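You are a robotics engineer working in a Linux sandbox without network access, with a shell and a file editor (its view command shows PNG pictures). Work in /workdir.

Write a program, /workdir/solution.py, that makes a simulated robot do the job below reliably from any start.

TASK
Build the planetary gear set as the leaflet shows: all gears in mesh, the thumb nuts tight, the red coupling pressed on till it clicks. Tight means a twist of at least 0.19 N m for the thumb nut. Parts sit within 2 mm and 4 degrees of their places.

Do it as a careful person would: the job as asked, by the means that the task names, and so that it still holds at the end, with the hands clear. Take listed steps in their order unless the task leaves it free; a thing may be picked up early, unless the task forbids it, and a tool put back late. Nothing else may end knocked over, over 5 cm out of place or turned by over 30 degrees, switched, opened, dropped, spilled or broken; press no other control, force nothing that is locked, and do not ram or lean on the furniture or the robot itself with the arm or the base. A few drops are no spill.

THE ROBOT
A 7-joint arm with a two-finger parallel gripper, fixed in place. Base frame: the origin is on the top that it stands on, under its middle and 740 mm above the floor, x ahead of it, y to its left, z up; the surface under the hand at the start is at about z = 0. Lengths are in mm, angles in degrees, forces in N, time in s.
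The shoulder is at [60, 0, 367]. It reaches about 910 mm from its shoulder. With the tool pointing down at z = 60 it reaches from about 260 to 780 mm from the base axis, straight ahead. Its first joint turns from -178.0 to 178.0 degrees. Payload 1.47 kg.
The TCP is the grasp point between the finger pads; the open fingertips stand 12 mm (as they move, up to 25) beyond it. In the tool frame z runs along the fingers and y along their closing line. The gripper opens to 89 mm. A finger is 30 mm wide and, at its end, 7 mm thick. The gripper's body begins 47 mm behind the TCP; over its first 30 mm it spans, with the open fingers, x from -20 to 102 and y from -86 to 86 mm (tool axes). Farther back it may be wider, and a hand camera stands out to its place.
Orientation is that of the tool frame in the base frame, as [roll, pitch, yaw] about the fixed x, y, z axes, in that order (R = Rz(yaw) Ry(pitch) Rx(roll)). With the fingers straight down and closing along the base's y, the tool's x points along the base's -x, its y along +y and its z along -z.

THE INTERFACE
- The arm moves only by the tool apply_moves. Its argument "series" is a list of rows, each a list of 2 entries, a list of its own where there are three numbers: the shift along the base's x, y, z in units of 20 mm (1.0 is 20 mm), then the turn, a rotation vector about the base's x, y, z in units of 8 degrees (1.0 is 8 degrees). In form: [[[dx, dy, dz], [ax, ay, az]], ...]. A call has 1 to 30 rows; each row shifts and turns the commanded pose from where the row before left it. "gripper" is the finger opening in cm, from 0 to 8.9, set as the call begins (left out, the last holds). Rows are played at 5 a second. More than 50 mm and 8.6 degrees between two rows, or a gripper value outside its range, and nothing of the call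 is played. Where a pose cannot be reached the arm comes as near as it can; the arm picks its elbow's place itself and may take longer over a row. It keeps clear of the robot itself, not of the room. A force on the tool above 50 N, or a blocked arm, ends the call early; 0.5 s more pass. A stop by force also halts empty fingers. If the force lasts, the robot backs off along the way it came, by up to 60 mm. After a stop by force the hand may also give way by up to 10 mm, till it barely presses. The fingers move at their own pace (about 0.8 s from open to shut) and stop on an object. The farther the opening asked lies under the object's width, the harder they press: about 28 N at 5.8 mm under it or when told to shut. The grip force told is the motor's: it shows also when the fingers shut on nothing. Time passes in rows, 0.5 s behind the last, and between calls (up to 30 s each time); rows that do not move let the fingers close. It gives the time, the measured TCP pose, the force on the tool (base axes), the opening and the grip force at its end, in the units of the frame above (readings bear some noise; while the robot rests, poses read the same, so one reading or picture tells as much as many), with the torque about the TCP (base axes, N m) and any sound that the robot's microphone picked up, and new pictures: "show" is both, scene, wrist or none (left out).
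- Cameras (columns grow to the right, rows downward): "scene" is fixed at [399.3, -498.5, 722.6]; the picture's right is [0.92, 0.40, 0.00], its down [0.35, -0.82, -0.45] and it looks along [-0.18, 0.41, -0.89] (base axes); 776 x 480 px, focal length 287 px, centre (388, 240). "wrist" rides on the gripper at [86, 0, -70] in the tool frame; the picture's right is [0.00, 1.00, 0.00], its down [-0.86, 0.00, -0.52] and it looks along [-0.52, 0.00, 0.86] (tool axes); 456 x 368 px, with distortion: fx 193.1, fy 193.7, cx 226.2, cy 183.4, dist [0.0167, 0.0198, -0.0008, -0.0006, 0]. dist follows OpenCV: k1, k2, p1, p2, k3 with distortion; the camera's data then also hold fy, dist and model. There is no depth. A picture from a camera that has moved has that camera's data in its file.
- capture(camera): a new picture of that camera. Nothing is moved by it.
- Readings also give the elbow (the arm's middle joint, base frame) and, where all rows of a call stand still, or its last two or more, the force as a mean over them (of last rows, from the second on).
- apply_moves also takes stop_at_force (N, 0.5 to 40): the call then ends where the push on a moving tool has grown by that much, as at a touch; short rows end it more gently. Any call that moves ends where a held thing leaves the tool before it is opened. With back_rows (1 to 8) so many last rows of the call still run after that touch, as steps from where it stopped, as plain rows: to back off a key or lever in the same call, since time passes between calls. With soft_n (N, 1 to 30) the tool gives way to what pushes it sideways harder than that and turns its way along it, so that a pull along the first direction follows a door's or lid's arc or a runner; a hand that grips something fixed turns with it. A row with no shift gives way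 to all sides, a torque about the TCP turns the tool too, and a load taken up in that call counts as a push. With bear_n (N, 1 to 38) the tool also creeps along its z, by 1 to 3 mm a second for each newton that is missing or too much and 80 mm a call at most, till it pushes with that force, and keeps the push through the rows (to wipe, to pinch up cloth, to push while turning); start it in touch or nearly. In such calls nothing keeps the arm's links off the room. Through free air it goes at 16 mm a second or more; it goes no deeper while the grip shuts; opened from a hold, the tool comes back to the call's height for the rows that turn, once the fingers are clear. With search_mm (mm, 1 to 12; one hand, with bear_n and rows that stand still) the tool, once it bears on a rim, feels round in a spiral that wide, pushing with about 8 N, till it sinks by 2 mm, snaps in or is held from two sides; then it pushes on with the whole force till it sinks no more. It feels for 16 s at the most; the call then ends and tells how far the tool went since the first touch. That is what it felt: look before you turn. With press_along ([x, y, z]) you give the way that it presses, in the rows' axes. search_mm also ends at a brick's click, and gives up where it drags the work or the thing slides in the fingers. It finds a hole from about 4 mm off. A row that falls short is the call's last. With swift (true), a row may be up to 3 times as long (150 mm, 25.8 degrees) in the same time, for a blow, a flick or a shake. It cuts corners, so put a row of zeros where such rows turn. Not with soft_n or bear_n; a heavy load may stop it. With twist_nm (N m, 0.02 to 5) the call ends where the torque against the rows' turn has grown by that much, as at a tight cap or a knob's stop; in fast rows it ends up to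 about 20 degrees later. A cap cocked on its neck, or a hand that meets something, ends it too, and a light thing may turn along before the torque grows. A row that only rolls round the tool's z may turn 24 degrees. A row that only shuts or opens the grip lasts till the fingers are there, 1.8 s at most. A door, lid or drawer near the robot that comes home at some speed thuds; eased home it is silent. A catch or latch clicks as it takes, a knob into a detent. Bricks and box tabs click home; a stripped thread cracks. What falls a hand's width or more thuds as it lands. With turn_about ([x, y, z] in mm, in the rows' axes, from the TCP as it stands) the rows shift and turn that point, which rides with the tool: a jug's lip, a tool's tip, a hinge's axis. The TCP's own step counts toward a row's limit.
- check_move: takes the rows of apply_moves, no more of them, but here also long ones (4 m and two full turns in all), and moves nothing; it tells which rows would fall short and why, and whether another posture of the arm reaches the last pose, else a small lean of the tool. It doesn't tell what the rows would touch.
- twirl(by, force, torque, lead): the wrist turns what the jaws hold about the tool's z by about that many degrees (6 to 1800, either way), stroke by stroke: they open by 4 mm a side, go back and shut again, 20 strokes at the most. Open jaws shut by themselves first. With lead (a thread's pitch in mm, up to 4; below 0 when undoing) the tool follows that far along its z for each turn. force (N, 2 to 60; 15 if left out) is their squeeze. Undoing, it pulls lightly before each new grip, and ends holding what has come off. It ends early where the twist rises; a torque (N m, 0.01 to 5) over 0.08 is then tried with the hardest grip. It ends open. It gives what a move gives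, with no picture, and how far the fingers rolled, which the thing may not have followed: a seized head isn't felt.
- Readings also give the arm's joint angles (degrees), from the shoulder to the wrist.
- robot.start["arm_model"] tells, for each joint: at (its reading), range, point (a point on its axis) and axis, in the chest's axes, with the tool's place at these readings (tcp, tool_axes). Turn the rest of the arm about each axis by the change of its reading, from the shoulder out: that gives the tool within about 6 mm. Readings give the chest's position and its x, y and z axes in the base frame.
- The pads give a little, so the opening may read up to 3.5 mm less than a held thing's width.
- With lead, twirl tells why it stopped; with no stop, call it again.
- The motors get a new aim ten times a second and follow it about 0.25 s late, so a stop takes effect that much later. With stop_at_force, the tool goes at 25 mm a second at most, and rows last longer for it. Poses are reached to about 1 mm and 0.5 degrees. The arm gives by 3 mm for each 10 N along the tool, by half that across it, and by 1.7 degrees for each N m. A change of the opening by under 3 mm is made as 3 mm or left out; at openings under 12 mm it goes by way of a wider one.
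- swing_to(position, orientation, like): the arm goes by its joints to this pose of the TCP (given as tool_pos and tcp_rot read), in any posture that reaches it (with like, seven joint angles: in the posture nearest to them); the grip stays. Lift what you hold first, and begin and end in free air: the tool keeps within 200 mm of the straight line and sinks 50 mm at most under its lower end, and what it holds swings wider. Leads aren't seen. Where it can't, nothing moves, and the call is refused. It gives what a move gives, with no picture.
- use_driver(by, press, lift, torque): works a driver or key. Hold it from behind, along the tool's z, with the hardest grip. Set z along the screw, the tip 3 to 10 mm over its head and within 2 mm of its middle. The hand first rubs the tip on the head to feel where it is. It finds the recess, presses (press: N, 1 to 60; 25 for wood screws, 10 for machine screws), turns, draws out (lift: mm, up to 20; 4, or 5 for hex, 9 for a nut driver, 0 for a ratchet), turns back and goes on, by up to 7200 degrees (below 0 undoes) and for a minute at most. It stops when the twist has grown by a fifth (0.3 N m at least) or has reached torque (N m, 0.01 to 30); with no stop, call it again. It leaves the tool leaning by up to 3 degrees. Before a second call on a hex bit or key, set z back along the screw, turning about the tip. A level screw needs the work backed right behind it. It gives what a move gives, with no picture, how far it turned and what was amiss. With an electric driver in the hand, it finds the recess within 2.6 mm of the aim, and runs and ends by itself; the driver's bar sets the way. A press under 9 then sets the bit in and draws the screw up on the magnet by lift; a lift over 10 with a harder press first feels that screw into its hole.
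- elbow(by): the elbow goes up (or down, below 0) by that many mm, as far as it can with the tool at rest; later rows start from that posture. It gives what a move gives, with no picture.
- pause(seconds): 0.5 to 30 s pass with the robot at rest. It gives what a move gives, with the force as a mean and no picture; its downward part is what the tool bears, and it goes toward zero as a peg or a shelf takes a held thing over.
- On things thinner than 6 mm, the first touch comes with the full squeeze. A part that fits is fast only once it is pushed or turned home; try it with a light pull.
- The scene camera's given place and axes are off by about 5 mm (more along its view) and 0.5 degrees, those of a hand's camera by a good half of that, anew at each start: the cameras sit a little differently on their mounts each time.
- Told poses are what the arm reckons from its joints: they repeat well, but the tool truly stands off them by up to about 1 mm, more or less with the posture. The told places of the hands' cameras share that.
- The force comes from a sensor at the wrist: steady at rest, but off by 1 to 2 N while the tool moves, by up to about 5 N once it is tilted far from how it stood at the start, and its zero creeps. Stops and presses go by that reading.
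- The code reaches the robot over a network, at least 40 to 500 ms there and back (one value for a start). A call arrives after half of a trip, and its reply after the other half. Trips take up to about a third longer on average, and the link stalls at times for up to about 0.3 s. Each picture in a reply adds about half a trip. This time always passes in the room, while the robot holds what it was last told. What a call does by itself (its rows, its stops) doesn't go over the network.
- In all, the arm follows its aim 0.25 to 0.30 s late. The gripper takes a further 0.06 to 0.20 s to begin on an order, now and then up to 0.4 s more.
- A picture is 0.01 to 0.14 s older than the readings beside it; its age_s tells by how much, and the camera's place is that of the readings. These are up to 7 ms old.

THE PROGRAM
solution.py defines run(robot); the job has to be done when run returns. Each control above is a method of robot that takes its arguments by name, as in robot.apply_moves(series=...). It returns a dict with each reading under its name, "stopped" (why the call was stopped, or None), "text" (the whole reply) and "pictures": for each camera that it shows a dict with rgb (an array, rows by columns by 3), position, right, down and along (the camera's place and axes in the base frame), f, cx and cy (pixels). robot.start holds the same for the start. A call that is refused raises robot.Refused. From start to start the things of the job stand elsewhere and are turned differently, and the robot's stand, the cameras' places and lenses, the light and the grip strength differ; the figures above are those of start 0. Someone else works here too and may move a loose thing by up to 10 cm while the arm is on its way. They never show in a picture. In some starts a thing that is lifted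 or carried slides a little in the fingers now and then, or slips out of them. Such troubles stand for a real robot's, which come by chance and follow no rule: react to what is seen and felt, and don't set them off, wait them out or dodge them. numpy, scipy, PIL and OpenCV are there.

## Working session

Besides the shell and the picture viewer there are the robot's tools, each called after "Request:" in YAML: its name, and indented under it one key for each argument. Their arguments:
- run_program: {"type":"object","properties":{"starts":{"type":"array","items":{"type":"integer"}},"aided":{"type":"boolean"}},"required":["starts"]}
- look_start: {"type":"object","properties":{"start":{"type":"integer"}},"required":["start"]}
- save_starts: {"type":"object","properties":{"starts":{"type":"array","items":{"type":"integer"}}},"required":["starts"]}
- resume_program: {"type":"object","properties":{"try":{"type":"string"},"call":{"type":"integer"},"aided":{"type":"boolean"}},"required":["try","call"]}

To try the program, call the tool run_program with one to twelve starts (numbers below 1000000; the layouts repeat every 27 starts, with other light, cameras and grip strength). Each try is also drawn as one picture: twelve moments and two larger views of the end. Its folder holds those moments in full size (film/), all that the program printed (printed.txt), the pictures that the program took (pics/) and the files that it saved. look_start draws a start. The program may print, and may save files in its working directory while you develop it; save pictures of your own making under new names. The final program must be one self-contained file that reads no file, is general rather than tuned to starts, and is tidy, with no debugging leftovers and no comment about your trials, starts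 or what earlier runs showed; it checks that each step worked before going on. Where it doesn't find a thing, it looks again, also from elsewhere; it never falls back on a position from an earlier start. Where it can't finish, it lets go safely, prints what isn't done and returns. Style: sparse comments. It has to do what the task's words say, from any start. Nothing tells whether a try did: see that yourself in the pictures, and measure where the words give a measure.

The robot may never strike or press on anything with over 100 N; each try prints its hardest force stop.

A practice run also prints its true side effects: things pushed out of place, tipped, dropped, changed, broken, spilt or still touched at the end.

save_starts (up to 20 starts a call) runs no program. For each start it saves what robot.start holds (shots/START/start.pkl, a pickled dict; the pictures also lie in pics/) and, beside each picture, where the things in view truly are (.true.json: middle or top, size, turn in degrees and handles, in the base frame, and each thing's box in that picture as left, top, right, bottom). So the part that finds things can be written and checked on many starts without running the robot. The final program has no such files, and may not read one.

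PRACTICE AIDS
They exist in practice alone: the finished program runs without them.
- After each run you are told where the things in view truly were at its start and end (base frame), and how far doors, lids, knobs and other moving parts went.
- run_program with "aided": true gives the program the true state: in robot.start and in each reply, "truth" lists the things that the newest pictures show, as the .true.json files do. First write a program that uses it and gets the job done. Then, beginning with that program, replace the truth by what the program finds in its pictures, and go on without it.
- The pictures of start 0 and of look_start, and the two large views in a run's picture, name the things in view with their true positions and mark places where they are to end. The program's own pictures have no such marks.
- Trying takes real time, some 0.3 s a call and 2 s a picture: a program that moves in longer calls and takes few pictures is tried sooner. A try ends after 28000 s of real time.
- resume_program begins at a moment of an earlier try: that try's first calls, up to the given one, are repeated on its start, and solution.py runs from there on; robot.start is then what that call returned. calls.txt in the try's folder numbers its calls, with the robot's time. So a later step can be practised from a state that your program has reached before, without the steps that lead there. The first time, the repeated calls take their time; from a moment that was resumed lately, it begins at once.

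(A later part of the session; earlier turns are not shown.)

```bash
cd /workdir; sed -n 330,621p src/e_job.py; cat dev/aid.py dev/inject.py dev/build.sh
```

```text
            self.fumbled(thing, grasp, "missed")
        # The pads have squared and centred the part.
        pose = arm.pose.inverse() @ thing.pose
        if abs(pose.axis[1]) < 0.7:
            pose = pose.moved(0, np.degrees(np.cross(pose.axis, unit(pose.axis * (1, 0, 1)))))
        if thing.kind != "ring":
            pose.p[1] = -pose.axis[1] * thing.shape.height / 2
        self.site.loose.remove(thing)
        self.held, self.width, self.site.bumps = Thing(thing.kind, pose), arm.opening, []

    def release(self, extra):
        self.held = None
        self.arm.grip(self.arm.opening + extra)
        self.withdraw(40)

    def set_down(self, lean, shunned=None):
        arm, planner = self.arm, self.planner
        self.watch_hold(arm.look())
        spot, heading = planner.resting_place(self.held, self.width, lean, arm.pose.p, shunned)
        self.travel(planner.rest_pose(self.held, lean, spot, heading).moved(UP * 20))
        self.watch_hold(arm.look())
        tool = planner.rest_pose(self.held, lean, spot, heading)
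        arm.settle(tool.moved(UP * 15), 0.8)
        if self.feel(tool.moved(-UP * 8), 6 if self.held.kind == "ring" else 3, 2.5) > 15:
            self.surveyed = False
            raise Trouble(f"the spot for the {self.held.kind} is not bare")
        pose = arm.pose @ self.held.pose
        thing = Thing(self.held.kind, resting(self.held.kind, pose.R if lean else spin(pose.yaw)), 1.2)
        thing.pose.p[:2] = pose.p[:2]
        self.release(12)
        self.site.loose.append(thing)

    def pull_in(self, ring):
        """Slides the ring, which is too heavy for a tilted hand, into easy reach."""
        shift = self.planner.drag(ring)
        grasp = None if shift is None else self.approach(ring, True)
        if grasp is None:
            return False
        self.grasp(ring, grasp)
        self.arm.move(self.arm.pose.moved(shift + UP * 0.5), 5, stop_at_force=15)
        pose = self.arm.pose @ self.held.pose
        self.release(12)
        self.site.loose.append(Thing("ring", Pose(pose.p * (1, 1, 0), spin(pose.yaw)), 1.2))
        return True

    def lift(self, thing):
        """Picks a part up if there is room; tells the lean that it is to be set down with."""
        grasp = self.approach(thing)
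        if grasp is None:
            return None
        self.grasp(thing, grasp)
        self.withdraw(45)
        return grasp.lean

    def clear_away(self, others, thing):
        """Moves one of the parts that are in a thing's way."""
        for other in others:
            lean = self.lift(other)
            if lean is not None:
                self.set_down(lean, thing.middle)
                return True
        return False

    def make_way(self, thing):
        ring, grasps = thing.kind == "ring", self.planner.grasps
        others = sorted((other for other in self.site.loose
                         if other is not thing and level_gap(other.skin, thing.middle).min() < 170),
                        key=lambda other: level_gap(other.middle, thing.middle))
        if not (self.clear_away((other for other in others[:4] if grasps(thing, [other])), thing)
                or (ring and self.pull_in(thing))
                or (grasps(thing, others, ring) and self.clear_away(others, thing))):
            self.dismiss(thing, "cannot be reached")

    def choose(self, kind):
        """What has fallen onto the carrier, else the easiest part of a kind: it may be in the way of the others."""
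        site = self.site
        for shift in (0, 35):
            if not self.surveyed:
                self.survey(shift)
                spots = [hint.middle for hint in site.hints if hint.kind == kind][:1 + bool(shift)] + [site.carrier.p]
                for spot in spots:
                    if not site.count(kind):
                        self.hunt(kind, spot)
            things = [thing for thing in site.loose if thing.stray and level_gap(thing.middle, site.carrier.p) < 80]
            things = things or [thing for thing in site.loose if thing.kind == kind]
            if things:
                return min(things, key=lambda thing: abs(self.arm.radius(thing.middle) - 450) - 1000 * thing.stray
                           + 300 * (not thing.upright) + 600 * max(1.1 - thing.score, 0))
            self.surveyed = False
        raise Trouble(f"no {kind} was found")

    # -------- fitting

    def letting_go(self, kind, index):
        seat = self.site.seat(kind, index)
        return self.site.carrier @ seat.moved(UP * (HEIGHTS[kind][1] - seat.p[2]))

    def insert(self, kind, index, angle):
        """Brings the held part onto its seat; tells whether it went far enough to be let go."""
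        arm, (_, goal, caught, clear) = self.arm, HEIGHTS[kind]
        period = PERIODS[kind] if kind in TWISTS else 360

        def tool(height, twist=0.0):
            seat = self.letting_go(kind, index)
            near = (arm.pose @ self.held.pose).yaw if twist is not None else seat.yaw + angle
            turned = near - seat.yaw - (wrap(near - seat.yaw, period) if kind in TWISTS else 0) + (twist or 0)
            return spun(seat, [turned])[0].moved(UP * height) @ self.held.pose.inverse()

        self.travel(tool(max(clear, 74) - goal, None))
        for height in sorted({max(clear, 74) - goal, clear - goal}, reverse=True):
            if arm.pose.p[2] - tool(height).p[2] > 3:
                arm.move(tool(arm.pose.p[2] - tool(0).p[2]))
                if self.feel(tool(height)) > 2.5:
                    return False
            view = arm.look()
            self.check_motion()
            self.watch_hold(view)
            if not self.track(view):
                if not self.place_carrier(range(-45, 46, 3)):
                    raise Trouble("the carrier is not in its place")
                return False
        home = tool(0)
        arm.settle(home.moved(UP * (clear - goal)))
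        twists, searches = list(TWISTS.get(kind, ())), 0 if kind == "ring" else 2
        pivot = Pose(self.letting_go(kind, index).p)
        high = self.feel(home.moved(-UP * 6), 5, 2.5) - 6
        while high > 1.5:
            if twists and high < 20:
                twisted = pivot @ Pose(np.zeros(3), spin(twists.pop(0))) @ pivot.inverse() @ home
                arm.follow([arm.pose.moved(UP * 2), twisted.moved(UP * (high + 2))])
                left = self.feel(twisted.moved(-UP * 6), 5, 2.5) - 6
            elif searches:
                searches -= 1
                arm.wait(3, bear_n=8, search_mm=4, press_along=[0, 0, -1])
                self.check_motion()
                arm.move(arm.pose.moved(UP * 0.3 * max(arm.force[2] - 1, 0)))
                left = arm.pose.p[2] - home.p[2]
                home = Pose(np.array([*arm.pose.p[:2], home.p[2]]), home.R)
            else:
                break
            high = left
        return -3.5 < high < caught - goal

    def wring(self, rest, last_heading):
        """Turns the gripped nut in small steps till it is tight or the stroke ends; tells the twist that it held."""
        arm, twists, held = self.arm, [self.arm.moment[2] - rest], 0.0
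        while held < TIGHTEN and wrap(heading_of(arm.pose) - last_heading) > -6 and len(twists) < 40:
            arm.roll(-2)
            twists.append(arm.moment[2] - rest)
            held = max(held, np.mean(twists[-2:]))
        return held

    def tighten(self, seat):
        """Runs a nut down in strokes that keep the fingers off the sun's shaft; tells whether it is there."""
        arm, site = self.arm, self.site
        next(self.inspect(seat), None)
        centre = site.carrier(seat.p * (1, 1, 0) + UP * (70 + 25))
        outward = bearing(centre - site.carrier.p)
        heading = min((outward, outward + 180), key=lambda h: abs(wrap(h - arm.azimuth(centre))))
        tool = hand_pose(centre, heading)
        self.travel(tool.moved(UP * 22), 36)
        arm.settle(tool.moved(UP * 22))
        if self.feel(tool) > 2:
            raise Trouble("the fingers do not get around the nut")
        arm.settle(tool)
        twist = 0.0
        for stroke in range(34):
            rest = arm.moment[2]
            arm.grip(0)
            if abs(arm.opening - 24) > 3:
                self.release(10)
                return False
            pace = 4.5 if twist > 0.08 else 9 if stroke > 18 else 22
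            arm.roll(wrap(heading - STROKE / 2 - heading_of(arm.pose) + 90) - 90, pace, twist_nm=0.1)
            if arm.stopped:
                twist = max(twist, self.wring(rest, heading - STROKE / 2))
            if twist > TIGHTEN:
                break
            arm.roll(wrap(heading + STROKE / 2 - heading_of(arm.pose) - 90) + 90, after=3, gripper=3.0)
        self.release(7)
        if twist < TIGHT:
            raise Trouble(f"the nut holds only {twist:.2f} N m")
        return True

    def press_coupling(self):
        """Presses on the lugs with the fingertips, giving way sideways, until the coupling clicks."""
        arm, carrier = self.arm, self.site.carrier
        tool = lambda tips: hand_pose(carrier(UP * (tips + 25)), arm.azimuth(carrier.p))
        self.travel(tool(115), 4.5)
        arm.settle(tool(115))
        arm.wait(3)
        rest, arm.heard = arm.force, ""
        if self.feel(tool(90), 4, 2.5) < 2:
            self.withdraw(40)
            return False
        for _ in range(30):
            push = arm.force - rest
            if "snap" in arm.heard or "click" in arm.heard or push[2] > 34 or arm.pose.p[2] < tool(90).p[2]:
                break
            arm.move(arm.pose.moved(push * (0.1, 0.1, 0) - UP * 1.2))
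        high = arm.pose.p[2] - tool(95.3).p[2]
        self.withdraw(40)
        if abs(high) > 2:
            raise Trouble("the coupling did not click home")
        return True

    def recover(self):
        """Gets the hand empty and clear."""
        self.surveyed = False
        if self.held is not None:
            try:
                self.withdraw(45)
                lean = rest_lean(self.held.kind, (self.arm.pose @ self.held.pose).lean)
                self.set_down(np.copysign(lean, self.held.pose.axis[0]))
                return
            except Trouble:
                if self.held is not None:
                    self.feel(self.arm.pose.moved(-UP * 150))
        self.release(6)

    def fit(self, kind, index):
        """One try at getting a part from the bench onto its seat; tells whether it was let go there."""
        thing = self.choose(kind)
        self.straighten()
        lean = self.lift(thing)
        if lean is None:
            self.make_way(thing)
            return False
        for _ in range(3 if lean == 0 and thing.kind == kind else 0):
            angle = self.planner.fitting(self.held, self.width, self.letting_go(kind, index))
            if angle is None:
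                break
            if self.insert(kind, index, angle):
                self.release(6)
                return True
            self.withdraw(45)
        self.set_down(lean)
        return False

    def secure(self, kind, seat):
        """Makes a placed part fast where it needs that; gives the part once it is seen on its seat."""
        if kind == "nut" and not self.tighten(seat):
            return None
        if kind == "coupling" and not self.press_coupling():
            return None
        return self.seated(kind, seat)

    def step(self, kind, index):
        site, placed, troubles = self.site, False, 0
        for _ in range(24):
            try:
                placed = placed or self.fit(kind, index)
                part = self.secure(kind, site.seat(kind, index)) if placed else None
                if part is not None:
                    site.built.append(part)
                    return
                if placed:
                    placed = False
                    raise Trouble(f"the {kind} is not on its seat")
            except Trouble as trouble:
                print(f"{kind}: {trouble}")
                troubles += 1
                # What slips right over its seat may fall onto it.
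                placed |= (isinstance(trouble, Slip) and self.lost[-1].kind == kind
                           and level_gap(self.lost[-1].middle, self.letting_go(kind, index).p) < 15)
                self.recover()
                if troubles == 7:
                    break
        raise Trouble(f"the {kind} could not be fitted")

    def build(self):
        for attempt in range(3):
            try:
                if attempt == 0 or not self.place_carrier(range(0, 360, 3)):
                    self.find_carrier()
                self.calibrate()
                break
            except Trouble:
                if attempt == 2:
                    raise
        for kind, index in STEPS:
            self.step(kind, index)


def run(robot):
    job = Job(robot)
    try:
        job.build()
        print("The gear set is built.")
    except Trouble as trouble:
        print(f"Stopped: {trouble}. Not done:", ", ".join(kind for kind, _ in STEPS[len(job.site.built):]))
    job.arm.move(job.arm.pose.moved(UP * max(260 - job.arm.pose.p[2], 0)))

import traceback, base64, zlib
NOTES=[]; STATES=[]; STATE=None; HUNTS=[]; MOUNT=[None]; DROPS={}; DROP_R=80; LIMIT=1e9; EXTRA=False
_run=run
def run(robot):
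    rec=Rec(robot)
    def note(*a): NOTES.append(f"{len(rec.log)-1} t{rec.log[-1][2].get('clock',0):.0f} "+' '.join(str(np.round(x,2)) if isinstance(x,(float,np.floating,np.ndarray)) else str(x) for x in a))
    def truth():
        for m,k,d in rec.log[::-1]:
            if d.get('truth'): return d['truth']
        return []
    def err(kind,pose):
        c=pose([0,0,SHAPES[kind].height/2]); T=[t for t in truth() if NM.get(t['name'])==kind]
        if not T: return 'notruth'
        t=min(T,key=lambda t:np.linalg.norm(c-t['centre']))
        return f"err{np.round(c-t['centre'],1)} lean {pose.lean:.1f}/{t['tilt']}"+(f" dyaw {wrap(pose.yaw-t['yaw'],PERIODS[kind]):.1f}" if kind in PERIODS else '')
    def wrapm(cls,name,after):
        old=getattr(cls,name)
        def f(self,*a,**k):
            r=old(self,*a,**k); after(self,r,*a,**k); return r
        setattr(cls,name,f)
    G=globals(); last=[0]
    es=G['edge_scores']
    def es2(*a,**k):
        r=es(*a,**k); last[0]=float(r.max()); return r
    G['edge_scores']=es2
    ap=G['appraise']
    def ap2(views,thing,reach):
        r=ap(views,thing,reach)
        if reach==6: note('sight',thing.kind,r.score,'edge',last[0],'moved',r.pose.p-thing.pose.p,err(r.kind,r.pose))
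        return r
    G['appraise']=ap2
    if not hasattr(Job,'_w'):
        Job._w=1
        wrapm(Job,'place_carrier',lambda j,r,t:note('place_carrier',r,last[0],err('carrier',j.site.carrier)))
        wrapm(Job,'calibrate',lambda j,r:note('calib',j.arm.mount,last[0],err('carrier',j.site.carrier)))
        wrapm(Job,'survey',lambda j,r,*a:note('survey',len(j.site.loose),'; '.join(f'{t.kind} {t.score:.2f} {t.pose.p.round()} {t.pose.lean:.0f}' for t in j.site.loose)))
        wrapm(Job,'track',lambda j,r,v:note('track',r,j.site.carrier.p,j.site.carrier.yaw))
        wrapm(Job,'match',lambda j,r,v,p:note(' match',p.kind,r.score,err(p.kind,j.site.carrier@r.pose)))
        wrapm(Job,'watch_hold',lambda j,r,v:note('hold',j.held.kind,j.held.score,j.held.pose.p,err(j.held.kind,v.tool@j.held.pose)))
        wrapm(Job,'grasp',lambda j,_,t,r:note('GRASP',t.kind,t.pose.p,'tilt',180-r.tool.lean,'cost',r.cost,'op',j.arm.opening,'gf',j.arm.reply['grip_force'],'off',j.arm.pose.p-r.tool.p,'q',j.arm.joints.round()))
        wrapm(Job,'feel',lambda j,r,g,*a:note(' feel left',r,'side',(j.arm.pose.p-g.p)[:2],'F',j.arm.force,bool(j.arm.stopped)))
        wrapm(Job,'insert',lambda j,r,k,i,a:note('INSERT',k,i,r,'foot',j.site.carrier.inverse()((j.arm.pose@j.held.pose).p)-j.site.seat(k,i).p*(1,1,0),'q',j.arm.joints.round()))
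        wrapm(Job,'set_down',lambda j,r,l,*a:note('SETDOWN',l,j.site.loose[-1].pose.p))
        wrapm(Hunt,'best',lambda h,r:note('HUNT',h.kind,len(h.views),r.score,r.pose(h.middle),err(r.kind,r.pose)) or HUNTS.append(dict(call=len(rec.log)-1,n=len(h.views),kind=h.kind,spot=h.spot,known=[(t.kind,t.pose.p,t.pose.R) for t in h.known],mount=MOUNT[0])))
        wrapm(Job,'calibrate',lambda j,r:MOUNT.__setitem__(0,j.arm.mount))
        oldins=Job.insert; dropped=set(); rng=np.random.default_rng(int(abs(robot.start['pictures']['scene']['position'][0])*1000))
        car=[t for t in robot.start.get('truth') or [] if t['name']=='planet carrier']
        first=[s for (x,y),s in DROPS.items() if car and np.hypot(car[0]['centre'][0]-x,car[0]['centre'][1]-y)<3]
        def insert(j,k,i,a):
            if first and STEPS.index((k,i))>=first[0] and (k,i) not in dropped:
                dropped.add((k,i)); seat=j.letting_go(k,i); spot=j.site.carrier.p+polar(rng.uniform(5,DROP_R),rng.uniform(0,360),max(74,j.site.assembly().height+9))
                j.travel(Pose(spot,spun(seat,[a])[0].R)@j.held.pose.inverse())
                j.arm.move(j.arm.pose.moved(polar(20,rng.uniform(0,360),2)),8,gripper=(j.arm.opening+5)/10); j.arm.move(j.arm.pose.moved(UP*45)); j.arm.grip(0); note('DROP',k,j.site.carrier.inverse()(spot)); j.arm.pose=j.arm.pose.moved(-UP*45)
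                try: j.check_motion()
                finally: j.arm.pose=j.arm.pose.moved(UP*45)
            return oldins(j,k,i,a)
        Job.insert=insert
        oldstep=Job.step
        def step(j,k,i):
            if j.arm.reply['clock']>LIMIT: raise Trouble('time limit of this test')
            oldstep(j,k,i)
        Job.step=step
        oldwring=Job.wring
        def wring(j,rest,last):
            n=len(rec.log); m0=j.arm.moment[2]; r=oldwring(j,rest,last)
            if EXTRA and len(j.site.built)==10 and r>TIGHTEN:
                for _ in range(8): j.arm.roll(-3)
            note('wring',r,'rest',rest,m0,[(round(d['tcp_rot'][2],1),d['moment'][2]) for m,k,d in rec.log[n:]],'F',j.arm.force); return r
        Job.wring=wring
        wrapm(Job,'tighten',lambda j,r,s:note('TIGHTENED',r))
        wrapm(Job,'press_coupling',lambda j,r:note('PRESSED',r,j.arm.heard))
        def oncall(a,r,name,**k):
            if name!='apply_moves' or 'bear_n' in k: note('  call',name,{x:y for x,y in k.items() if x not in('series','like','position','orientation')},a.pose.p,'|',a.stopped,'|',[l for l in a.reply['text'].split('\n') if l.split(':')[0] not in KNOWN])
            elif a.stopped and 'as much as was asked' not in a.stopped or np.linalg.norm(a.force)>12: note('  STOP',a.pose.p,a.force,(a.stopped or '')[:90])
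            if a.reply.get('heard'): note('  HEARD',a.reply['heard'])
        wrapm(Arm,'call',oncall)
        oldrec=Job.recover
        def recov(j): note('RECOVER',traceback.format_exc().strip().split('\n')[-1]); oldrec(j)
        Job.recover=recov
        oldfit=Job.fit
        def fit(j,k,i):
            P=lambda t:(t.kind,t.pose.p,t.pose.R,t.score)
            STATES.append(dict(call=len(rec.log)-1,kind=k,index=i,mount=j.arm.mount,carrier=(j.site.carrier.p,j.site.carrier.R),built=[P(t) for t in j.site.built],loose=[P(t) for t in j.site.loose],surveyed=j.surveyed,margins=zlib.compress(np.clip(j.site.margins,-120,120).astype(np.int8).tobytes()),start={k:v for k,v in j.start.items() if k not in('pictures','truth')}))
            note('==== fit',k,i); return oldfit(j,k,i)
        Job.fit=fit
    if STATE:
        st=pickle.loads(base64.b64decode(STATE)); now=rec.start; rec.start=st['start']
        def build(j):
            j.arm.note(now); j.arm.mount=st['mount']; j.site.carrier=Pose(*st['carrier']); T=lambda t:Thing(t[0],Pose(t[1],t[2]),t[3])
            j.site.built=[T(t) for t in st['built']]; j.site.loose=[T(t) for t in st['loose']]; j.surveyed=st['surveyed']
            j.site.margins=np.frombuffer(zlib.decompress(st['margins']),np.int8).reshape(j.site.margins.shape).astype(np.float32)
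            for k,i in STEPS[len(j.site.built):st.get('upto')]: j.step(k,i)
        Job.build=build
    try: _run(rec)
    except Exception: print(traceback.format_exc()[-700:]); note(traceback.format_exc())
    finally:
        rec.save(); open('notes.txt','w').write('\n'.join(NOTES)); pickle.dump(STATES,open('states.pkl','wb')); pickle.dump(HUNTS,open('hunts.pkl','wb'))
KNOWN='stopped text clock tool_pos tcp_rot wrist_force moment opening grip_force elbow pictures truth'.split()+['joint angles','chest position','chest axes','mean force','stops so far','joints allow a turn about the tool\'s z of']

DROPS.update({(503.0, -112.0): 0, (434.0, 80.0): 1, (502.0, -48.0): 2, (448.0, -60.0): 2, (295.0, -440.0): 4, (476.0, 94.0): 5, (504.0, -133.0): 5, (541.0, -5.0): 7, (481.0, 55.0): 8, (500.0, 35.0): 8, (499.0, 79.0): 9, (528.0, 178.0): 10}); LIMIT=1150
#!/bin/bash
# dev/build.sh [final]
cd /workdir; cat src/a_geom.py src/b_vision.py src/c_arm.py src/d_plan.py src/e_job.py > solution.py
[ "$1" = final ] || cat dev/rec.py dev/aid.py >> solution.py
python3 -c "import solution"
```

```bash
cd /workdir; for s in 11 13 9; do echo "=== $s"; grep -E "DROP|HUNT|GRASP|RECOVER|survey|SETDOWN|INSERT|STOP|====" runs/016_start$s/notes.txt | cut -c1-170 | tail -32; done
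```

```text
=== 11
10 t22 ==== fit ring 0
26 t48 survey 14 nut 1.65 [609.  10.   0.] 0; nut 1.62 [616. -61.   0.] 0; planet 1.60 [543. -46.   0.] 0; planet 1.59 [684.  84.   0.] 0; planet 1.58 [715. -56.   0.] 0;
35 t81 GRASP ring [228.15 -15.99   0.  ] tilt 0.0 cost 8.0 op 15.6 gf 27.3 off [ 0.73  0.14 -0.09] q [-11.  21.  15. 172.  24. -13.  64.]
45 t98 INSERT ring 0 True foot [-0.31  0.63 26.08] q [ 37.  22. -12. 148.  18.  11. -21.]
49 t103 ==== fit bush 0
57 t114 GRASP bush [655.5  197.31   0.  ] tilt 0.0 cost 14.19 op 23.6 gf 28.1 off [ 0.51 -0.87 -0.22] q [ 36.  57. -21.  85.  27.  43.  35.]
62 t122 DROP bush [-17.27  39.96  74.  ]
62 t122 RECOVER <run_path>.Slip: the bush slipped out of the fingers
64 t124 ==== fit bush 0
99 t196 HUNT bush 5 0.65 [445.22  83.47  21.22] err[0.2 0.5 0.2] lean 178.8/180
99 t196 survey 13 bush 1.60 [445.  83.  28.] 179; nut 1.64 [609.  10.   0.] 0; nut 1.63 [616. -61.   0.] 0; nut 1.61 [ 458. -110.    0.] 0; planet 1.60 [715. -56.   0.] 0
99 t196 RECOVER <run_path>.Trouble: the bush cannot be reached
101 t207 ==== fit bush 0
136 t278 HUNT bush 5 0.63 [445.35  83.63  21.63] err[0.3 0.6 0.6] lean 176.8/180
136 t278 survey 13 bush 1.58 [445.  84.  29.] 177; nut 1.64 [609.  10.   0.] 0; nut 1.63 [616. -61.   0.] 0; nut 1.60 [ 458. -110.    0.] 0; planet 1.59 [543. -47.   0.] 
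138 t296 RECOVER <run_path>.Trouble: the bush cannot be reached
140 t300 ==== fit bush 0
175 t373 HUNT bush 5 0.64 [445.4   83.72  21.8 ] err[0.4 0.7 0.8] lean 176.3/180
175 t373 survey 13 bush 1.59 [445.  84.  29.] 176; nut 1.64 [609.  10.   0.] 0; nut 1.63 [616. -61.   0.] 0; planet 1.61 [543. -46.   0.] 0; nut 1.60 [ 458. -110.    0.] 
177 t391 RECOVER <run_path>.Trouble: the bush cannot be reached
179 t396 ==== fit bush 0
214 t468 HUNT bush 5 0.63 [445.34  83.48  21.6 ] err[0.3 0.5 0.6] lean 175.8/180
214 t468 survey 13 bush 1.58 [445.  83.  29.] 176; nut 1.64 [616. -61.   0.] 0; nut 1.63 [609.  10.   0.] 0; nut 1.61 [ 458. -110.    0.] 0; planet 1.60 [543. -46.  -0.] 
216 t484 RECOVER <run_path>.Trouble: the bush cannot be reached
218 t488 ==== fit bush 0
253 t562 HUNT bush 5 0.65 [445.47  83.33  21.27] err[0.5 0.3 0.3] lean 177.3/180
253 t562 survey 13 bush 1.60 [445.  83.  28.] 177; nut 1.65 [609.  10.   0.] 0; nut 1.63 [616. -61.   0.] 0; planet 1.60 [543. -46.  -0.] 0; nut 1.60 [ 458. -110.    0.] 
255 t578 RECOVER <run_path>.Trouble: the bush cannot be reached
257 t582 ==== fit bush 0
292 t651 HUNT bush 5 0.64 [445.44  83.44  21.15] err[0.4 0.4 0.1] lean 178.0/180
292 t651 survey 13 bush 1.59 [445.  83.  28.] 178; nut 1.64 [609.  10.   0.] 0; nut 1.63 [616. -61.   0.] 0; nut 1.62 [ 458. -110.    0.] 0; planet 1.60 [543. -47.   0.] 
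294 t666 RECOVER <run_path>.Trouble: the bush cannot be reached
=== 13
152 t255 SETDOWN 0 [599.1  184.29  -0.  ]
152 t255 ==== fit pin 2
160 t263 GRASP pin [600.31 184.08   0.  ] tilt 0.0 cost -6.9 op 12.0 gf 28.2 off [ 0.29 -0.28  0.58] q [ 16.  43.   3. 103.  -4.  34.   3.]
173 t297 INSERT pin 2 True foot [-4.67  0.27  4.3 ] q [ 10.  27.   1. 134.  -3.  18.   1.]
177 t303 ==== fit planet 0
185 t313 GRASP planet [ 607.7  -110.69   -0.  ] tilt 0.0 cost 1.55 op 21.6 gf 27.7 off [-0.2  -0.01  0.34] q [-10.  44.  -1. 105.   1.  31. -20.]
190 t320 DROP planet [-18.86   1.35  74.  ]
190 t320 RECOVER <run_path>.Slip: the planet slipped out of the fingers
192 t323 ==== fit planet 0
227 t386 HUNT planet 5 0.54 [463.01  96.91  34.57] err[ 0.  -0.1 -0.4] lean 101.2/101 dyaw 7.7
227 t386 survey 9 planet 1.49 [454. 105.  37.] 101; cover 1.60 [229. 197.   0.] 0; nut 1.59 [610. -43.   0.] 0; planet 1.58 [619.  61.  -0.] 0; nut 1.57 [714.  87.   0.] 
229 t405 RECOVER <run_path>.Trouble: the planet cannot be reached
231 t412 ==== fit planet 0
266 t477 HUNT planet 5 0.55 [463.14  97.06  34.67] err[ 0.1  0.1 -0.3] lean 100.6/101 dyaw 8.1
266 t477 survey 9 planet 1.50 [454. 105.  37.] 101; cover 1.62 [229. 197.   0.] 0; planet 1.59 [619.  61.   0.] 0; nut 1.58 [714.  87.   0.] 0; nut 1.57 [610. -44.   0.] 
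268 t495 RECOVER <run_path>.Trouble: the planet cannot be reached
270 t502 ==== fit planet 0
305 t564 HUNT planet 5 0.57 [463.19  97.05  34.7 ] err[ 0.2  0.1 -0.3] lean 100.4/101 dyaw 8.5
305 t564 survey 9 planet 1.52 [454. 105.  37.] 100; cover 1.61 [229. 197.   0.] 0; planet 1.59 [619.  61.   0.] 0; nut 1.58 [714.  87.   0.] 0; nut 1.58 [610. -43.   0.] 
307 t580 RECOVER <run_path>.Trouble: the planet cannot be reached
309 t586 ==== fit planet 0
344 t644 HUNT planet 5 0.56 [463.24  97.03  34.48] err[ 0.2  0.  -0.5] lean 100.2/101 dyaw 8.6
344 t644 survey 9 planet 1.51 [454. 105.  37.] 100; cover 1.61 [229. 197.   0.] 0; planet 1.59 [619.  61.   0.] 0; nut 1.58 [610. -43.   0.] 0; nut 1.57 [714.  87.   0.] 
346 t660 RECOVER <run_path>.Trouble: the planet cannot be reached
348 t666 ==== fit planet 0
383 t725 HUNT planet 5 0.56 [463.01  96.93  34.74] err[ 0.  -0.1 -0.3] lean 100.4/101 dyaw 8.8
383 t725 survey 9 planet 1.51 [454. 105.  37.] 100; cover 1.61 [229. 197.   0.] 0; planet 1.59 [619.  61.   0.] 0; nut 1.58 [714.  87.   0.] 0; nut 1.58 [610. -43.   0.] 
385 t740 RECOVER <run_path>.Trouble: the planet cannot be reached
387 t747 ==== fit planet 0
422 t807 HUNT planet 5 0.56 [463.1   97.01  34.53] err[ 0.1  0.  -0.5] lean 100.5/101 dyaw 8.4
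422 t807 survey 9 planet 1.51 [454. 105.  37.] 101; cover 1.61 [229. 197.   0.] 0; planet 1.57 [619.  61.   0.] 0; nut 1.57 [714.  87.   0.] 0; planet 1.57 [673. -34.   0
424 t822 RECOVER <run_path>.Trouble: the planet cannot be reached
=== 9
233 t490 survey 9 cover 1.59 [ 401. -680.    0.] 0; nut 1.56 [ 152. -505.    0.] 0; planet 1.56 [ 223. -189.    0.] 0; nut 1.54 [  51. -412.    0.] 0; planet 1.51 [ 130. 
241 t516 GRASP planet [ 222.77 -189.46   -0.  ] tilt 0.0 cost 5.52 op 21.4 gf 28.1 off [-0.37  0.26 -0.76] q [-48.  16.  -8. 169. -23.  -5.  17.]
251 t534 INSERT planet 0 True foot [ 0.21  0.08 21.4 ] q [-74.  34.  14. 122. -17.  27.  16.]
255 t540 ==== fit planet 1
263 t553 GRASP planet [ 129.6 -228.2    0. ] tilt 0.0 cost 9.15 op 21.8 gf 27.9 off [-0.3   0.1   0.34] q [-69.  16. -14. 170. -32.  -7.  13.]
268 t562 DROP planet [ 4.29 11.43 74.  ]
268 t562 RECOVER <run_path>.Slip: the planet slipped out of the fingers
270 t565 ==== fit planet 1
305 t641 HUNT planet 5 0.53 [ 293.27 -433.91   43.4 ] err[-1.7  0.1  0.4] lean 49.1/49 dyaw -11.9
321 t681 HUNT planet 5 0.35 [ 297.68 -455.47   50.42] err[  2.7 -21.5   7.4] lean 72.7/49 dyaw -6.4
321 t681 survey 8 planet 1.48 [ 301. -429.   35.] 49; cover 1.59 [ 401. -680.    0.] 0; nut 1.54 [  51. -412.    0.] 0; nut 1.52 [ 153. -505.    0.] 0; coupling 1.45 [ 35
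323 t0 RECOVER <run_path>.Trouble: swing_to was refused: it found no way there; nothing moved
325 t698 ==== fit planet 1
362 t776 HUNT planet 5 0.57 [ 293.64 -433.65   43.66] err[-1.4  0.4  0.7] lean 49.9/49 dyaw -11.3
362 t776 survey 8 planet 1.52 [ 302. -429.   36.] 50; cover 1.60 [ 401. -680.    0.] 0; nut 1.56 [ 152. -505.    0.] 0; nut 1.54 [  51. -412.    0.] 0; nut 1.49 [ 341. -2
362 t776 RECOVER <run_path>.Trouble: the planet cannot be reached
364 t793 ==== fit planet 1
399 t868 HUNT planet 5 0.54 [ 293.53 -433.88   43.34] err[-1.5  0.1  0.3] lean 50.1/49 dyaw -11.7
399 t868 survey 8 planet 1.49 [ 302. -429.   35.] 50; cover 1.60 [ 401. -680.    0.] 0; nut 1.55 [  51. -412.    0.] 0; nut 1.55 [ 152. -505.    0.] 0; nut 1.51 [ 341. -2
401 t884 RECOVER <run_path>.Trouble: the planet cannot be reached
403 t892 ==== fit planet 1
438 t964 HUNT planet 5 0.54 [ 293.5  -433.81   43.22] err[-1.5  0.2  0.2] lean 49.9/49 dyaw -11.2
438 t964 survey 8 planet 1.49 [ 301. -429.   35.] 50; cover 1.59 [ 401. -680.    0.] 0; nut 1.57 [  51. -412.    0.] 0; nut 1.55 [ 152. -505.    0.] 0; nut 1.49 [ 341. -2
438 t964 RECOVER <run_path>.Trouble: the planet cannot be reached
440 t982 ==== fit planet 1
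475 t1061 HUNT planet 5 0.53 [ 293.46 -433.66   43.33] err[-1.5  0.3  0.3] lean 50.8/49 dyaw -11.1
475 t1061 survey 8 planet 1.48 [ 301. -429.   36.] 51; cover 1.60 [ 401. -680.    0.] 0; nut 1.55 [  51. -412.    0.] 0; nut 1.53 [ 152. -506.    0.] 0; nut 1.51 [ 341. -
477 t1080 RECOVER <run_path>.Trouble: the planet cannot be reached
479 t1089 ==== fit planet 1
514 t1167 HUNT planet 5 0.55 [ 293.41 -433.85   43.28] err[-1.6  0.2  0.3] lean 49.7/49 dyaw -11.4
514 t1167 survey 8 planet 1.50 [ 301. -429.   35.] 50; cover 1.60 [ 401. -680.    0.] 0; nut 1.55 [  51. -412.    0.] 0; nut 1.55 [ 152. -506.    0.] 0; nut 1.50 [ 341. -
514 t1167 RECOVER <run_path>.Trouble: the planet cannot be reached
```

```bash
cd /workdir; for s in 3 6 15 12 26; do echo "=== $s"; grep -E "DROP|HUNT|GRASP|RECOVER|SETDOWN|INSERT|STOP|TIGHT" runs/016_start$s/notes.txt | sed -e 's/<run_path>.//' -e 's/ q \[.*//' | cut -c1-125 | tail -34; done
```

```text
=== 3
388 t688 SETDOWN -97 [674.81  -2.41  11.96]
396 t702 GRASP pin [675.23  -2.47  11.96] tilt 0.0 cost 85.58 op 11.6 gf 27.7 off [0.07 0.29 0.78]
405 t716 SETDOWN -97 [671.34 -66.58  11.92]
413 t730 GRASP pin [672.78 -66.91  11.92] tilt 0.0 cost 85.5 op 11.6 gf 27.9 off [-0.46  0.5  -0.92]
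422 t743 SETDOWN -97 [675.21  -2.08  11.97]
430 t757 GRASP pin [674.52  -2.51  11.97] tilt 0.0 cost 85.59 op 11.6 gf 27.7 off [-1.01 -0.21  0.38]
441 t772 SETDOWN -97 [671.08 -66.53  11.95]
449 t786 GRASP pin [671.79 -66.29  11.95] tilt 0.0 cost 85.58 op 11.6 gf 27.6 off [-0.26  0.25 -0.22]
462 t805 SETDOWN -97 [675.65  -2.11  11.84]
470 t819 GRASP pin [676.    -2.25  11.84] tilt 0.0 cost 85.61 op 11.6 gf 27.7 off [-0.37  0.28 -0.42]
479 t832 SETDOWN -97 [671.28 -66.54  11.86]
487 t847 GRASP pin [671.34 -66.25  11.86] tilt 0.0 cost 85.61 op 11.6 gf 27.7 off [ 0.34 -0.89  0.28]
499 t864 SETDOWN -97 [674.94  -2.41  11.81]
507 t878 GRASP pin [676.09  -2.57  11.81] tilt 0.0 cost 85.74 op 12.0 gf 28.2 off [ 0.54 -0.39 -0.12]
516 t891 SETDOWN -97 [671.72 -66.89  11.91]
524 t906 GRASP pin [672.59 -66.64  11.91] tilt 0.0 cost 85.47 op 11.6 gf 28.4 off [ 0.23  0.43 -0.72]
535 t921 SETDOWN -97 [674.99  -3.07  11.89]
543 t935 GRASP pin [675.8   -3.06  11.89] tilt 0.0 cost 85.45 op 11.6 gf 28.3 off [0.02 0.11 0.08]
546 t938   STOP [641.3  -2.7 109.9] [ 0.  -0.6 -0.6] stopped in row 1: the held thing left the tool; the commanded pose is no
546 t938 RECOVER Slip: the pin slipped out of the fingers
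576 t1006 GRASP pin [679.02  -3.4   11.5 ] tilt 0.0 cost 80.71 op 11.6 gf 28.5 off [ 0.2  -0.16  0.48]
579 t1010   STOP [638.1 -62.7  94.6] [ 0.   0.1 -0.1] stopped in row 4: the held thing left the tool; the commanded pose is n
579 t1010 RECOVER Slip: the pin slipped out of the fingers
609 t1076 GRASP pin [ 652.96 -100.21   11.5 ] tilt 35.0 cost 49.14 op 12.0 gf 27.6 off [0.62 0.05 0.58]
612 t1081   STOP [646.3 -23.6 114.5] [-0.1 -1.3 -0.4] stopped in row 6: the held thing left the tool; the commanded pose is n
612 t1081 RECOVER Slip: the pin slipped out of the fingers
642 t1148 GRASP pin [642.12 -16.03  11.5 ] tilt 35.0 cost 48.3 op 12.0 gf 28.1 off [0.7  0.16 0.68]
651 t1166 SETDOWN 0 [662.94  92.66  -0.  ]
659 t1175 GRASP pin [663.09  93.1    0.  ] tilt 0.0 cost -6.9 op 12.0 gf 27.7 off [ 0.11  0.1  -0.12]
664 t1182 DROP pin [-23.82 -24.9   74.  ]
664 t1182 RECOVER Slip: the pin slipped out of the fingers
701 t1255 HUNT pin 5 0.56 [518.97 -12.08  35.23] err[-0.  -0.1  0.2] lean 41.8/42
708 t1282 GRASP pin [516.69 -28.58  16.58] tilt 25.0 cost 60.49 op 12.0 gf 27.8 off [-0.06 -0.51  0.66]
723 t1313 INSERT pin 2 True foot [1.46 0.52 5.34]
=== 6
459 t886 GRASP planet [458.46  14.65  15.25] tilt 25.0 cost 40.21 op 41.9 gf 27.7 off [-0.48  0.85  0.08]
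460 t887 RECOVER Slip: the planet slipped out of the fingers
490 t942   STOP [481.8  52.2  46.5] [-1.4 -1.7 11.9] 
490 t942 GRASP planet [478.66  52.88   0.  ] tilt 0.0 cost 0.35 op 22.8 gf 27.8 off [ 3.14 -0.68  6.14]
491 t944 RECOVER Slip: the planet slipped out of the fingers
522 t1005 GRASP planet [487.74 127.8   21.  ] tilt 0.0 cost 110.59 op 24.4 gf 27.8 off [-0.17 -0.36 -0.93]
531 t1018 SETDOWN 90.0 [574.64  38.98  19.86]
539 t1040 GRASP planet [574.47  37.09  19.86] tilt 0.0 cost 87.28 op 41.6 gf 27.8 off [ 0.17  1.73 -0.37]
548 t1054 SETDOWN -90 [642.54   0.92  19.66]
556 t1081 GRASP planet [595.52 -85.8   21.  ] tilt 0.0 cost 83.36 op 41.6 gf 27.7 off [ 0.32  0.06 -0.18]
567 t1096 SETDOWN -90 [ 603.72 -144.46   19.87]
575 t1120 GRASP planet [ 602.31 -141.     19.87] tilt 0.0 cost 83.37 op 41.6 gf 27.2 off [0.06 0.51 0.32]
584 t1132 SETDOWN -90 [596.32 -84.2   19.62]
592 t1159 GRASP planet [595.91 -84.79  19.62] tilt 0.0 cost 83.33 op 41.6 gf 27.8 off [ 0.41 -0.84  0.12]
601 t1172 SETDOWN -90 [ 603.99 -145.03   19.66]
609 t1194 GRASP planet [ 604.07 -144.81   19.66] tilt 0.0 cost 83.38 op 41.6 gf 27.8 off [-0.31 -0.14 -0.38]
618 t1208 SETDOWN -90 [596.31 -84.45  19.67]
626 t1234 GRASP planet [596.72 -84.    19.67] tilt 0.0 cost 83.43 op 41.6 gf 27.9 off [0.12 0.45 0.32]
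635 t1248 SETDOWN -90 [ 603.23 -144.78   19.57]
643 t1272 GRASP planet [ 603.08 -145.22   19.57] tilt 0.0 cost 83.34 op 41.6 gf 28.2 off [ 0.09  0.35 -0.88]
654 t1287 SETDOWN -90 [596.6  -84.19  19.58]
662 t1313 GRASP planet [596.2  -85.34  19.58] tilt 0.0 cost 83.41 op 41.9 gf 27.5 off [0.13 1.2  1.02]
671 t1326 SETDOWN -90 [ 604.06 -145.29   19.67]
679 t1349 GRASP planet [ 604.08 -145.94   19.67] tilt 0.0 cost 83.59 op 41.9 gf 27.5 off [0.32 0.13 0.08]
688 t1363 SETDOWN -90 [597.1  -84.03  19.8 ]
696 t1389 GRASP planet [597.05 -84.38  19.8 ] tilt 0.0 cost 83.55 op 41.6 gf 27.6 off [-0.18 -0.1   0.55]
706 t1404 SETDOWN -90 [ 604.16 -144.53   19.71]
714 t1427 GRASP planet [ 603.89 -144.53   19.71] tilt 0.0 cost 83.41 op 41.9 gf 28.3 off [-0.1   0.    0.72]
724 t1441 SETDOWN -90 [597.05 -84.    19.68]
732 t1467 GRASP planet [596.88 -84.17  19.68] tilt 0.0 cost 83.32 op 41.6 gf 27.5 off [-0.55 -0.37  0.32]
733 t1469 RECOVER Slip: the planet slipped out of the fingers
759 t1520 RECOVER Trouble: the planet is not where it was seen
785 t1569 RECOVER Trouble: the planet is not where it was seen
814 t1619 RECOVER Trouble: the fingers met something on their way to the planet
=== 15
376 t799 GRASP pin [635.43 -17.32  11.93] tilt 0.0 cost 85.53 op 11.6 gf 27.8 off [0.07 0.46 0.28]
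386 t816 SETDOWN -97 [669.87 -81.87  11.89]
394 t832 GRASP pin [670.49 -82.3   11.89] tilt 0.0 cost 85.45 op 11.6 gf 27.7 off [-0.58  0.43  0.08]
403 t848 SETDOWN -97 [634.89 -16.2   11.91]
411 t865 GRASP pin [634.85 -16.56  11.91] tilt 0.0 cost 85.45 op 11.6 gf 27.9 off [-0.25 -0.37 -0.22]
420 t880 SETDOWN -97 [670.45 -82.85  11.95]
428 t897 GRASP pin [670.44 -82.41  11.95] tilt 0.0 cost 85.6 op 11.6 gf 28.1 off [ 0.62 -0.18 -0.22]
431 t902   STOP [602.5 -15.3  97.5] [1.4 0.6 0.9] stopped in row 4: the held thing left the tool; the commanded pose is now t
431 t902 RECOVER Slip: the pin slipped out of the fingers
461 t970 GRASP pin [530.34   4.71  11.5 ] tilt 35.0 cost 37.01 op 12.0 gf 28.2 off [-0.08  0.41  0.08]
465 t979 RECOVER Trouble: the arm did not get through: out of reach
499 t1067 GRASP pin [608.2   73.81  11.5 ] tilt 0.0 cost 100.85 op 19.9 gf 27.7 off [ 0.42 -1.05 -0.29]
510 t1085 SETDOWN -97 [635.18 -16.57  11.98]
518 t1103 GRASP pin [636.49 -16.75  11.98] tilt 0.0 cost 85.66 op 11.6 gf 27.7 off [-0.22  0.09  0.08]
529 t1121 SETDOWN -97 [669.88 -81.47  11.87]
537 t1140 GRASP pin [670.13 -81.21  11.87] tilt 0.0 cost 85.55 op 11.6 gf 27.8 off [-0.35  0.11 -0.32]
546 t1155 SETDOWN -97 [635.46 -16.27  12.05]
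554 t1173 GRASP pin [636.26 -16.64  12.05] tilt 0.0 cost 85.69 op 11.6 gf 28.2 off [-0.87  0.04 -0.42]
564 t1190 SETDOWN -97 [669.51 -81.41  11.89]
572 t1209 GRASP pin [669.65 -81.57  11.89] tilt 0.0 cost 85.47 op 11.6 gf 28.0 off [ 0.22  0.01 -0.02]
581 t1225 SETDOWN -97 [635.07 -17.04  11.93]
589 t1242 GRASP pin [635.95 -16.37  11.93] tilt 0.0 cost 85.53 op 11.6 gf 28.1 off [ 0.55 -0.11 -0.22]
598 t1258 SETDOWN -97 [669.03 -81.94  11.99]
606 t1277 GRASP pin [669.84 -81.81  11.99] tilt 0.0 cost 85.6 op 12.0 gf 28.1 off [0.95 0.41 0.18]
615 t1292 SETDOWN -97 [635.13 -15.9   11.9 ]
623 t1310 GRASP pin [635.99 -16.56  11.9 ] tilt 0.0 cost 85.43 op 11.6 gf 27.5 off [0.21 0.01 0.08]
624 t1312   STOP [601.9 -15.6  74.4] [1.7 1.2 1.3] stopped in row 4: the held thing left the tool; the commanded pose is now 
624 t1312 RECOVER Slip: the pin slipped out of the fingers
654 t1390 GRASP pin [638.91 -16.9   11.5 ] tilt 0.0 cost 80.74 op 12.0 gf 27.9 off [-0.12 -0.33 -0.52]
668 t1413 SETDOWN -97 [670.03 -82.06  11.87]
676 t1432 GRASP pin [672.22 -75.53  11.87] tilt 0.0 cost 85.76 op 11.6 gf 28.0 off [0.04 0.25 0.18]
685 t1448 SETDOWN -97 [634.89 -17.49  11.89]
693 t1465 GRASP pin [634.84 -16.49  11.89] tilt 0.0 cost 85.45 op 12.0 gf 28.4 off [ 0.56  0.7  -0.42]
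702 t1481 SETDOWN -97 [670.47 -82.44  11.95]
=== 12
428 t740   STOP [563.  185.3  95.2] [-1.2 -0.2  0.7] stopped in row 6: the torque grew by the amount asked; the commanded pos
440 t751 TIGHTENED True
450 t765 GRASP nut [699.09 420.19   0.  ] tilt 20.0 cost 10.28 op 24.8 gf 27.7 off [ 0.33  0.52 -0.02]
456 t774 DROP nut [-9.72 57.96 91.  ]
456 t774 RECOVER Slip: the nut slipped out of the fingers
493 t836 HUNT nut 5 0.71 [537.06 233.89  49.33] err[ 0.1 -1.1  0.3] lean 14.9/16
498 t856 GRASP nut [537.37 230.9   38.02] tilt 14.9 cost 14.79 op 25.2 gf 27.9 off [1.09 0.71 0.26]
504 t864 INSERT nut 1 True foot [ 0.72 -0.86 60.36]
578 t1005   STOP [505.1 203.6  95.5] [ 0.9 -0.5  0.6] stopped in row 7: the torque grew by the amount asked; the commanded po
585 t1012 TIGHTENED True
595 t1034 GRASP nut [508.16 564.62  24.  ] tilt 30.0 cost 143.15 op 24.4 gf 28.2 off [ 0.04 -0.42 -0.55]
609 t1054 SETDOWN 180 [522.33 333.2   23.49]
619 t1074 GRASP nut [525.71 334.88  23.49] tilt 0.0 cost 96.7 op 22.9 gf 28.1 off [1.29 0.72 0.41]
631 t1092 RECOVER Trouble: the spot for the nut is not bare
637 t1102   STOP [443.1 307.4 114.2] [-0.1 -1.6 -0.3] stopped in row 4: the held thing left the tool; the commanded pose is n
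674 t1162 HUNT nut 5 0.23 [486.45 255.33   9.72] err[-17.6  50.3 -55.3] lean 4.7/0
690 t1195 HUNT nut 5 0.61 [562.55 186.61  66.02] err[-0.5  0.6  1. ] lean 12.2/0
695 t1228 GRASP nut [561.28 188.75  54.59] tilt 8.99 cost 20.87 op 25.9 gf 27.8 off [ 0.24 -0.11 -0.26]
696 t1229   STOP [562.9 175.4 106.7] [ 0.1 -0.4  1.9] stopped in row 4: the force on the tool passed its limit at 50 N (the r
696 t1229 RECOVER Slip: the nut slipped out of the fingers
733 t1287 HUNT nut 5 0.76 [559.25 182.34  65.14] err[ 0.3 -0.7  0.1] lean 1.1/0
738 t1307 GRASP nut [559.05 182.42  53.44] tilt 1.1 cost 7.76 op 24.8 gf 28.2 off [-0.37  0.81 -0.93]
739 t1308   STOP [567.4 186.2 132.1] [-0.9 -0.2  0.8] stopped in row 4: the held thing left the tool; the commanded pose is n
739 t1308 RECOVER Slip: the nut slipped out of the fingers
776 t1367 HUNT nut 5 0.76 [555.82 177.67  65.25] err[-0.2 -0.3  0.3] lean 0.3/0
783 t1392 GRASP nut [555.76 177.67  53.55] tilt 10.23 cost 28.61 op 24.1 gf 28.6 off [-0.7   0.22  0.38]
784 t1394   STOP [564.4 185.1 135.4] [-0.6 -1.3  1.1] stopped in row 4: the held thing left the tool; the commanded pose is n
784 t1394 RECOVER Slip: the nut slipped out of the fingers
821 t1451 HUNT nut 5 0.76 [551.73 171.99  65.4 ] err[-0.3 -1.   0.4] lean 0.4/0
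821 t1451 RECOVER Trouble: the nut cannot be reached
858 t1522 HUNT nut 5 0.75 [551.47 172.07  65.35] err[-0.5 -0.9  0.3] lean 1.0/0
858 t1522 RECOVER Trouble: the nut cannot be reached
895 t1593 HUNT nut 5 0.74 [551.67 171.9   65.21] err[-0.3 -1.1  0.2] lean 0.6/0
897 t1608 RECOVER Trouble: the nut cannot be reached
=== 26
634 t1136 SETDOWN -90 [657.04  74.87  12.44]
642 t1161 GRASP nut [655.52  75.25  12.44] tilt 0.0 cost 87.72 op 23.2 gf 28.3 off [-0.55  0.16  0.21]
643 t1162   STOP [637.1  72.9  74.4] [0.  0.1 0. ] stopped in row 4: the held thing left the tool; the commanded pose is now 
643 t1162 RECOVER Slip: the nut slipped out of the fingers
673 t1216 GRASP nut [362.18  71.    24.  ] tilt 0.0 cost 96.1 op 23.2 gf 27.9 off [-0.28 -0.1  -0.49]
684 t1232 SETDOWN 180 [365.96 123.87  23.49]
692 t1243 GRASP nut [365.33 123.94  23.49] tilt 0.0 cost 96.1 op 23.2 gf 27.8 off [-0.53  0.16  0.51]
701 t1257 SETDOWN 180 [362.76  70.77  23.45]
709 t1268 GRASP nut [362.8   70.54  23.45] tilt 0.0 cost 96.1 op 23.2 gf 28.2 off [-0.5  -0.14 -0.99]
719 t1283 SETDOWN 180 [364.8  124.71  23.43]
727 t1294 GRASP nut [365.06 124.85  23.43] tilt 0.0 cost 96.1 op 23.2 gf 27.1 off [-1.06 -0.85 -0.59]
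736 t1308 SETDOWN 180 [361.58  70.88  23.44]
744 t1319 GRASP nut [361.78  71.01  23.44] tilt 0.0 cost 96.1 op 23.2 gf 28.2 off [ 0.22 -0.11  0.61]
753 t1334 SETDOWN 180 [365.41 125.55  23.46]
761 t1344 GRASP nut [365.53 125.69  23.46] tilt 0.0 cost 96.1 op 23.2 gf 27.9 off [-1.33 -0.39  0.11]
770 t1358 SETDOWN 180 [361.84  70.54  23.43]
778 t1369 GRASP nut [362.19  70.77  23.43] tilt 0.0 cost 96.1 op 23.2 gf 27.5 off [0.61 0.43 0.21]
787 t1383 SETDOWN 180 [366.34 124.1   23.47]
795 t1394 GRASP nut [365.68 124.76  23.47] tilt 0.0 cost 96.1 op 23.2 gf 28.0 off [ 0.62 -0.26  0.41]
804 t1407 SETDOWN 180 [361.6   70.12  23.44]
812 t1418 GRASP nut [361.8   70.64  23.44] tilt 0.0 cost 96.1 op 23.2 gf 27.7 off [-0.9   0.36  0.11]
821 t1432 SETDOWN 180 [365.45 124.28  23.44]
829 t1443 GRASP nut [365.66 124.54  23.44] tilt 0.0 cost 96.1 op 23.2 gf 28.0 off [ 0.34 -0.14 -0.19]
838 t1458 SETDOWN 180 [362.02  70.59  23.43]
846 t1468 GRASP nut [362.37  71.18  23.43] tilt 0.0 cost 96.1 op 23.2 gf 27.6 off [-1.17  0.42 -0.49]
855 t1483 SETDOWN 180 [365.42 125.32  23.45]
863 t1493 GRASP nut [365.5  125.32  23.45] tilt 0.0 cost 96.1 op 23.2 gf 27.9 off [ 0.2  -0.32  0.01]
872 t1507 SETDOWN 180 [362.06  69.81  23.46]
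880 t1518 GRASP nut [362.47  70.05  23.46] tilt 0.0 cost 96.1 op 23.2 gf 27.8 off [ 0.43 -0.85  1.01]
889 t1532 SETDOWN 180 [366.04 124.39  23.47]
897 t1542 GRASP nut [366.28 124.97  23.47] tilt 0.0 cost 96.1 op 23.2 gf 28.0 off [-0.28  0.63 -0.39]
906 t1556 SETDOWN 180 [362.7   69.86  23.46]
914 t1567 GRASP nut [362.86  69.99  23.46] tilt 0.0 cost 96.1 op 23.2 gf 27.8 off [0.54 0.71 0.41]
923 t1580 SETDOWN 180 [365.88 124.53  23.43]
```

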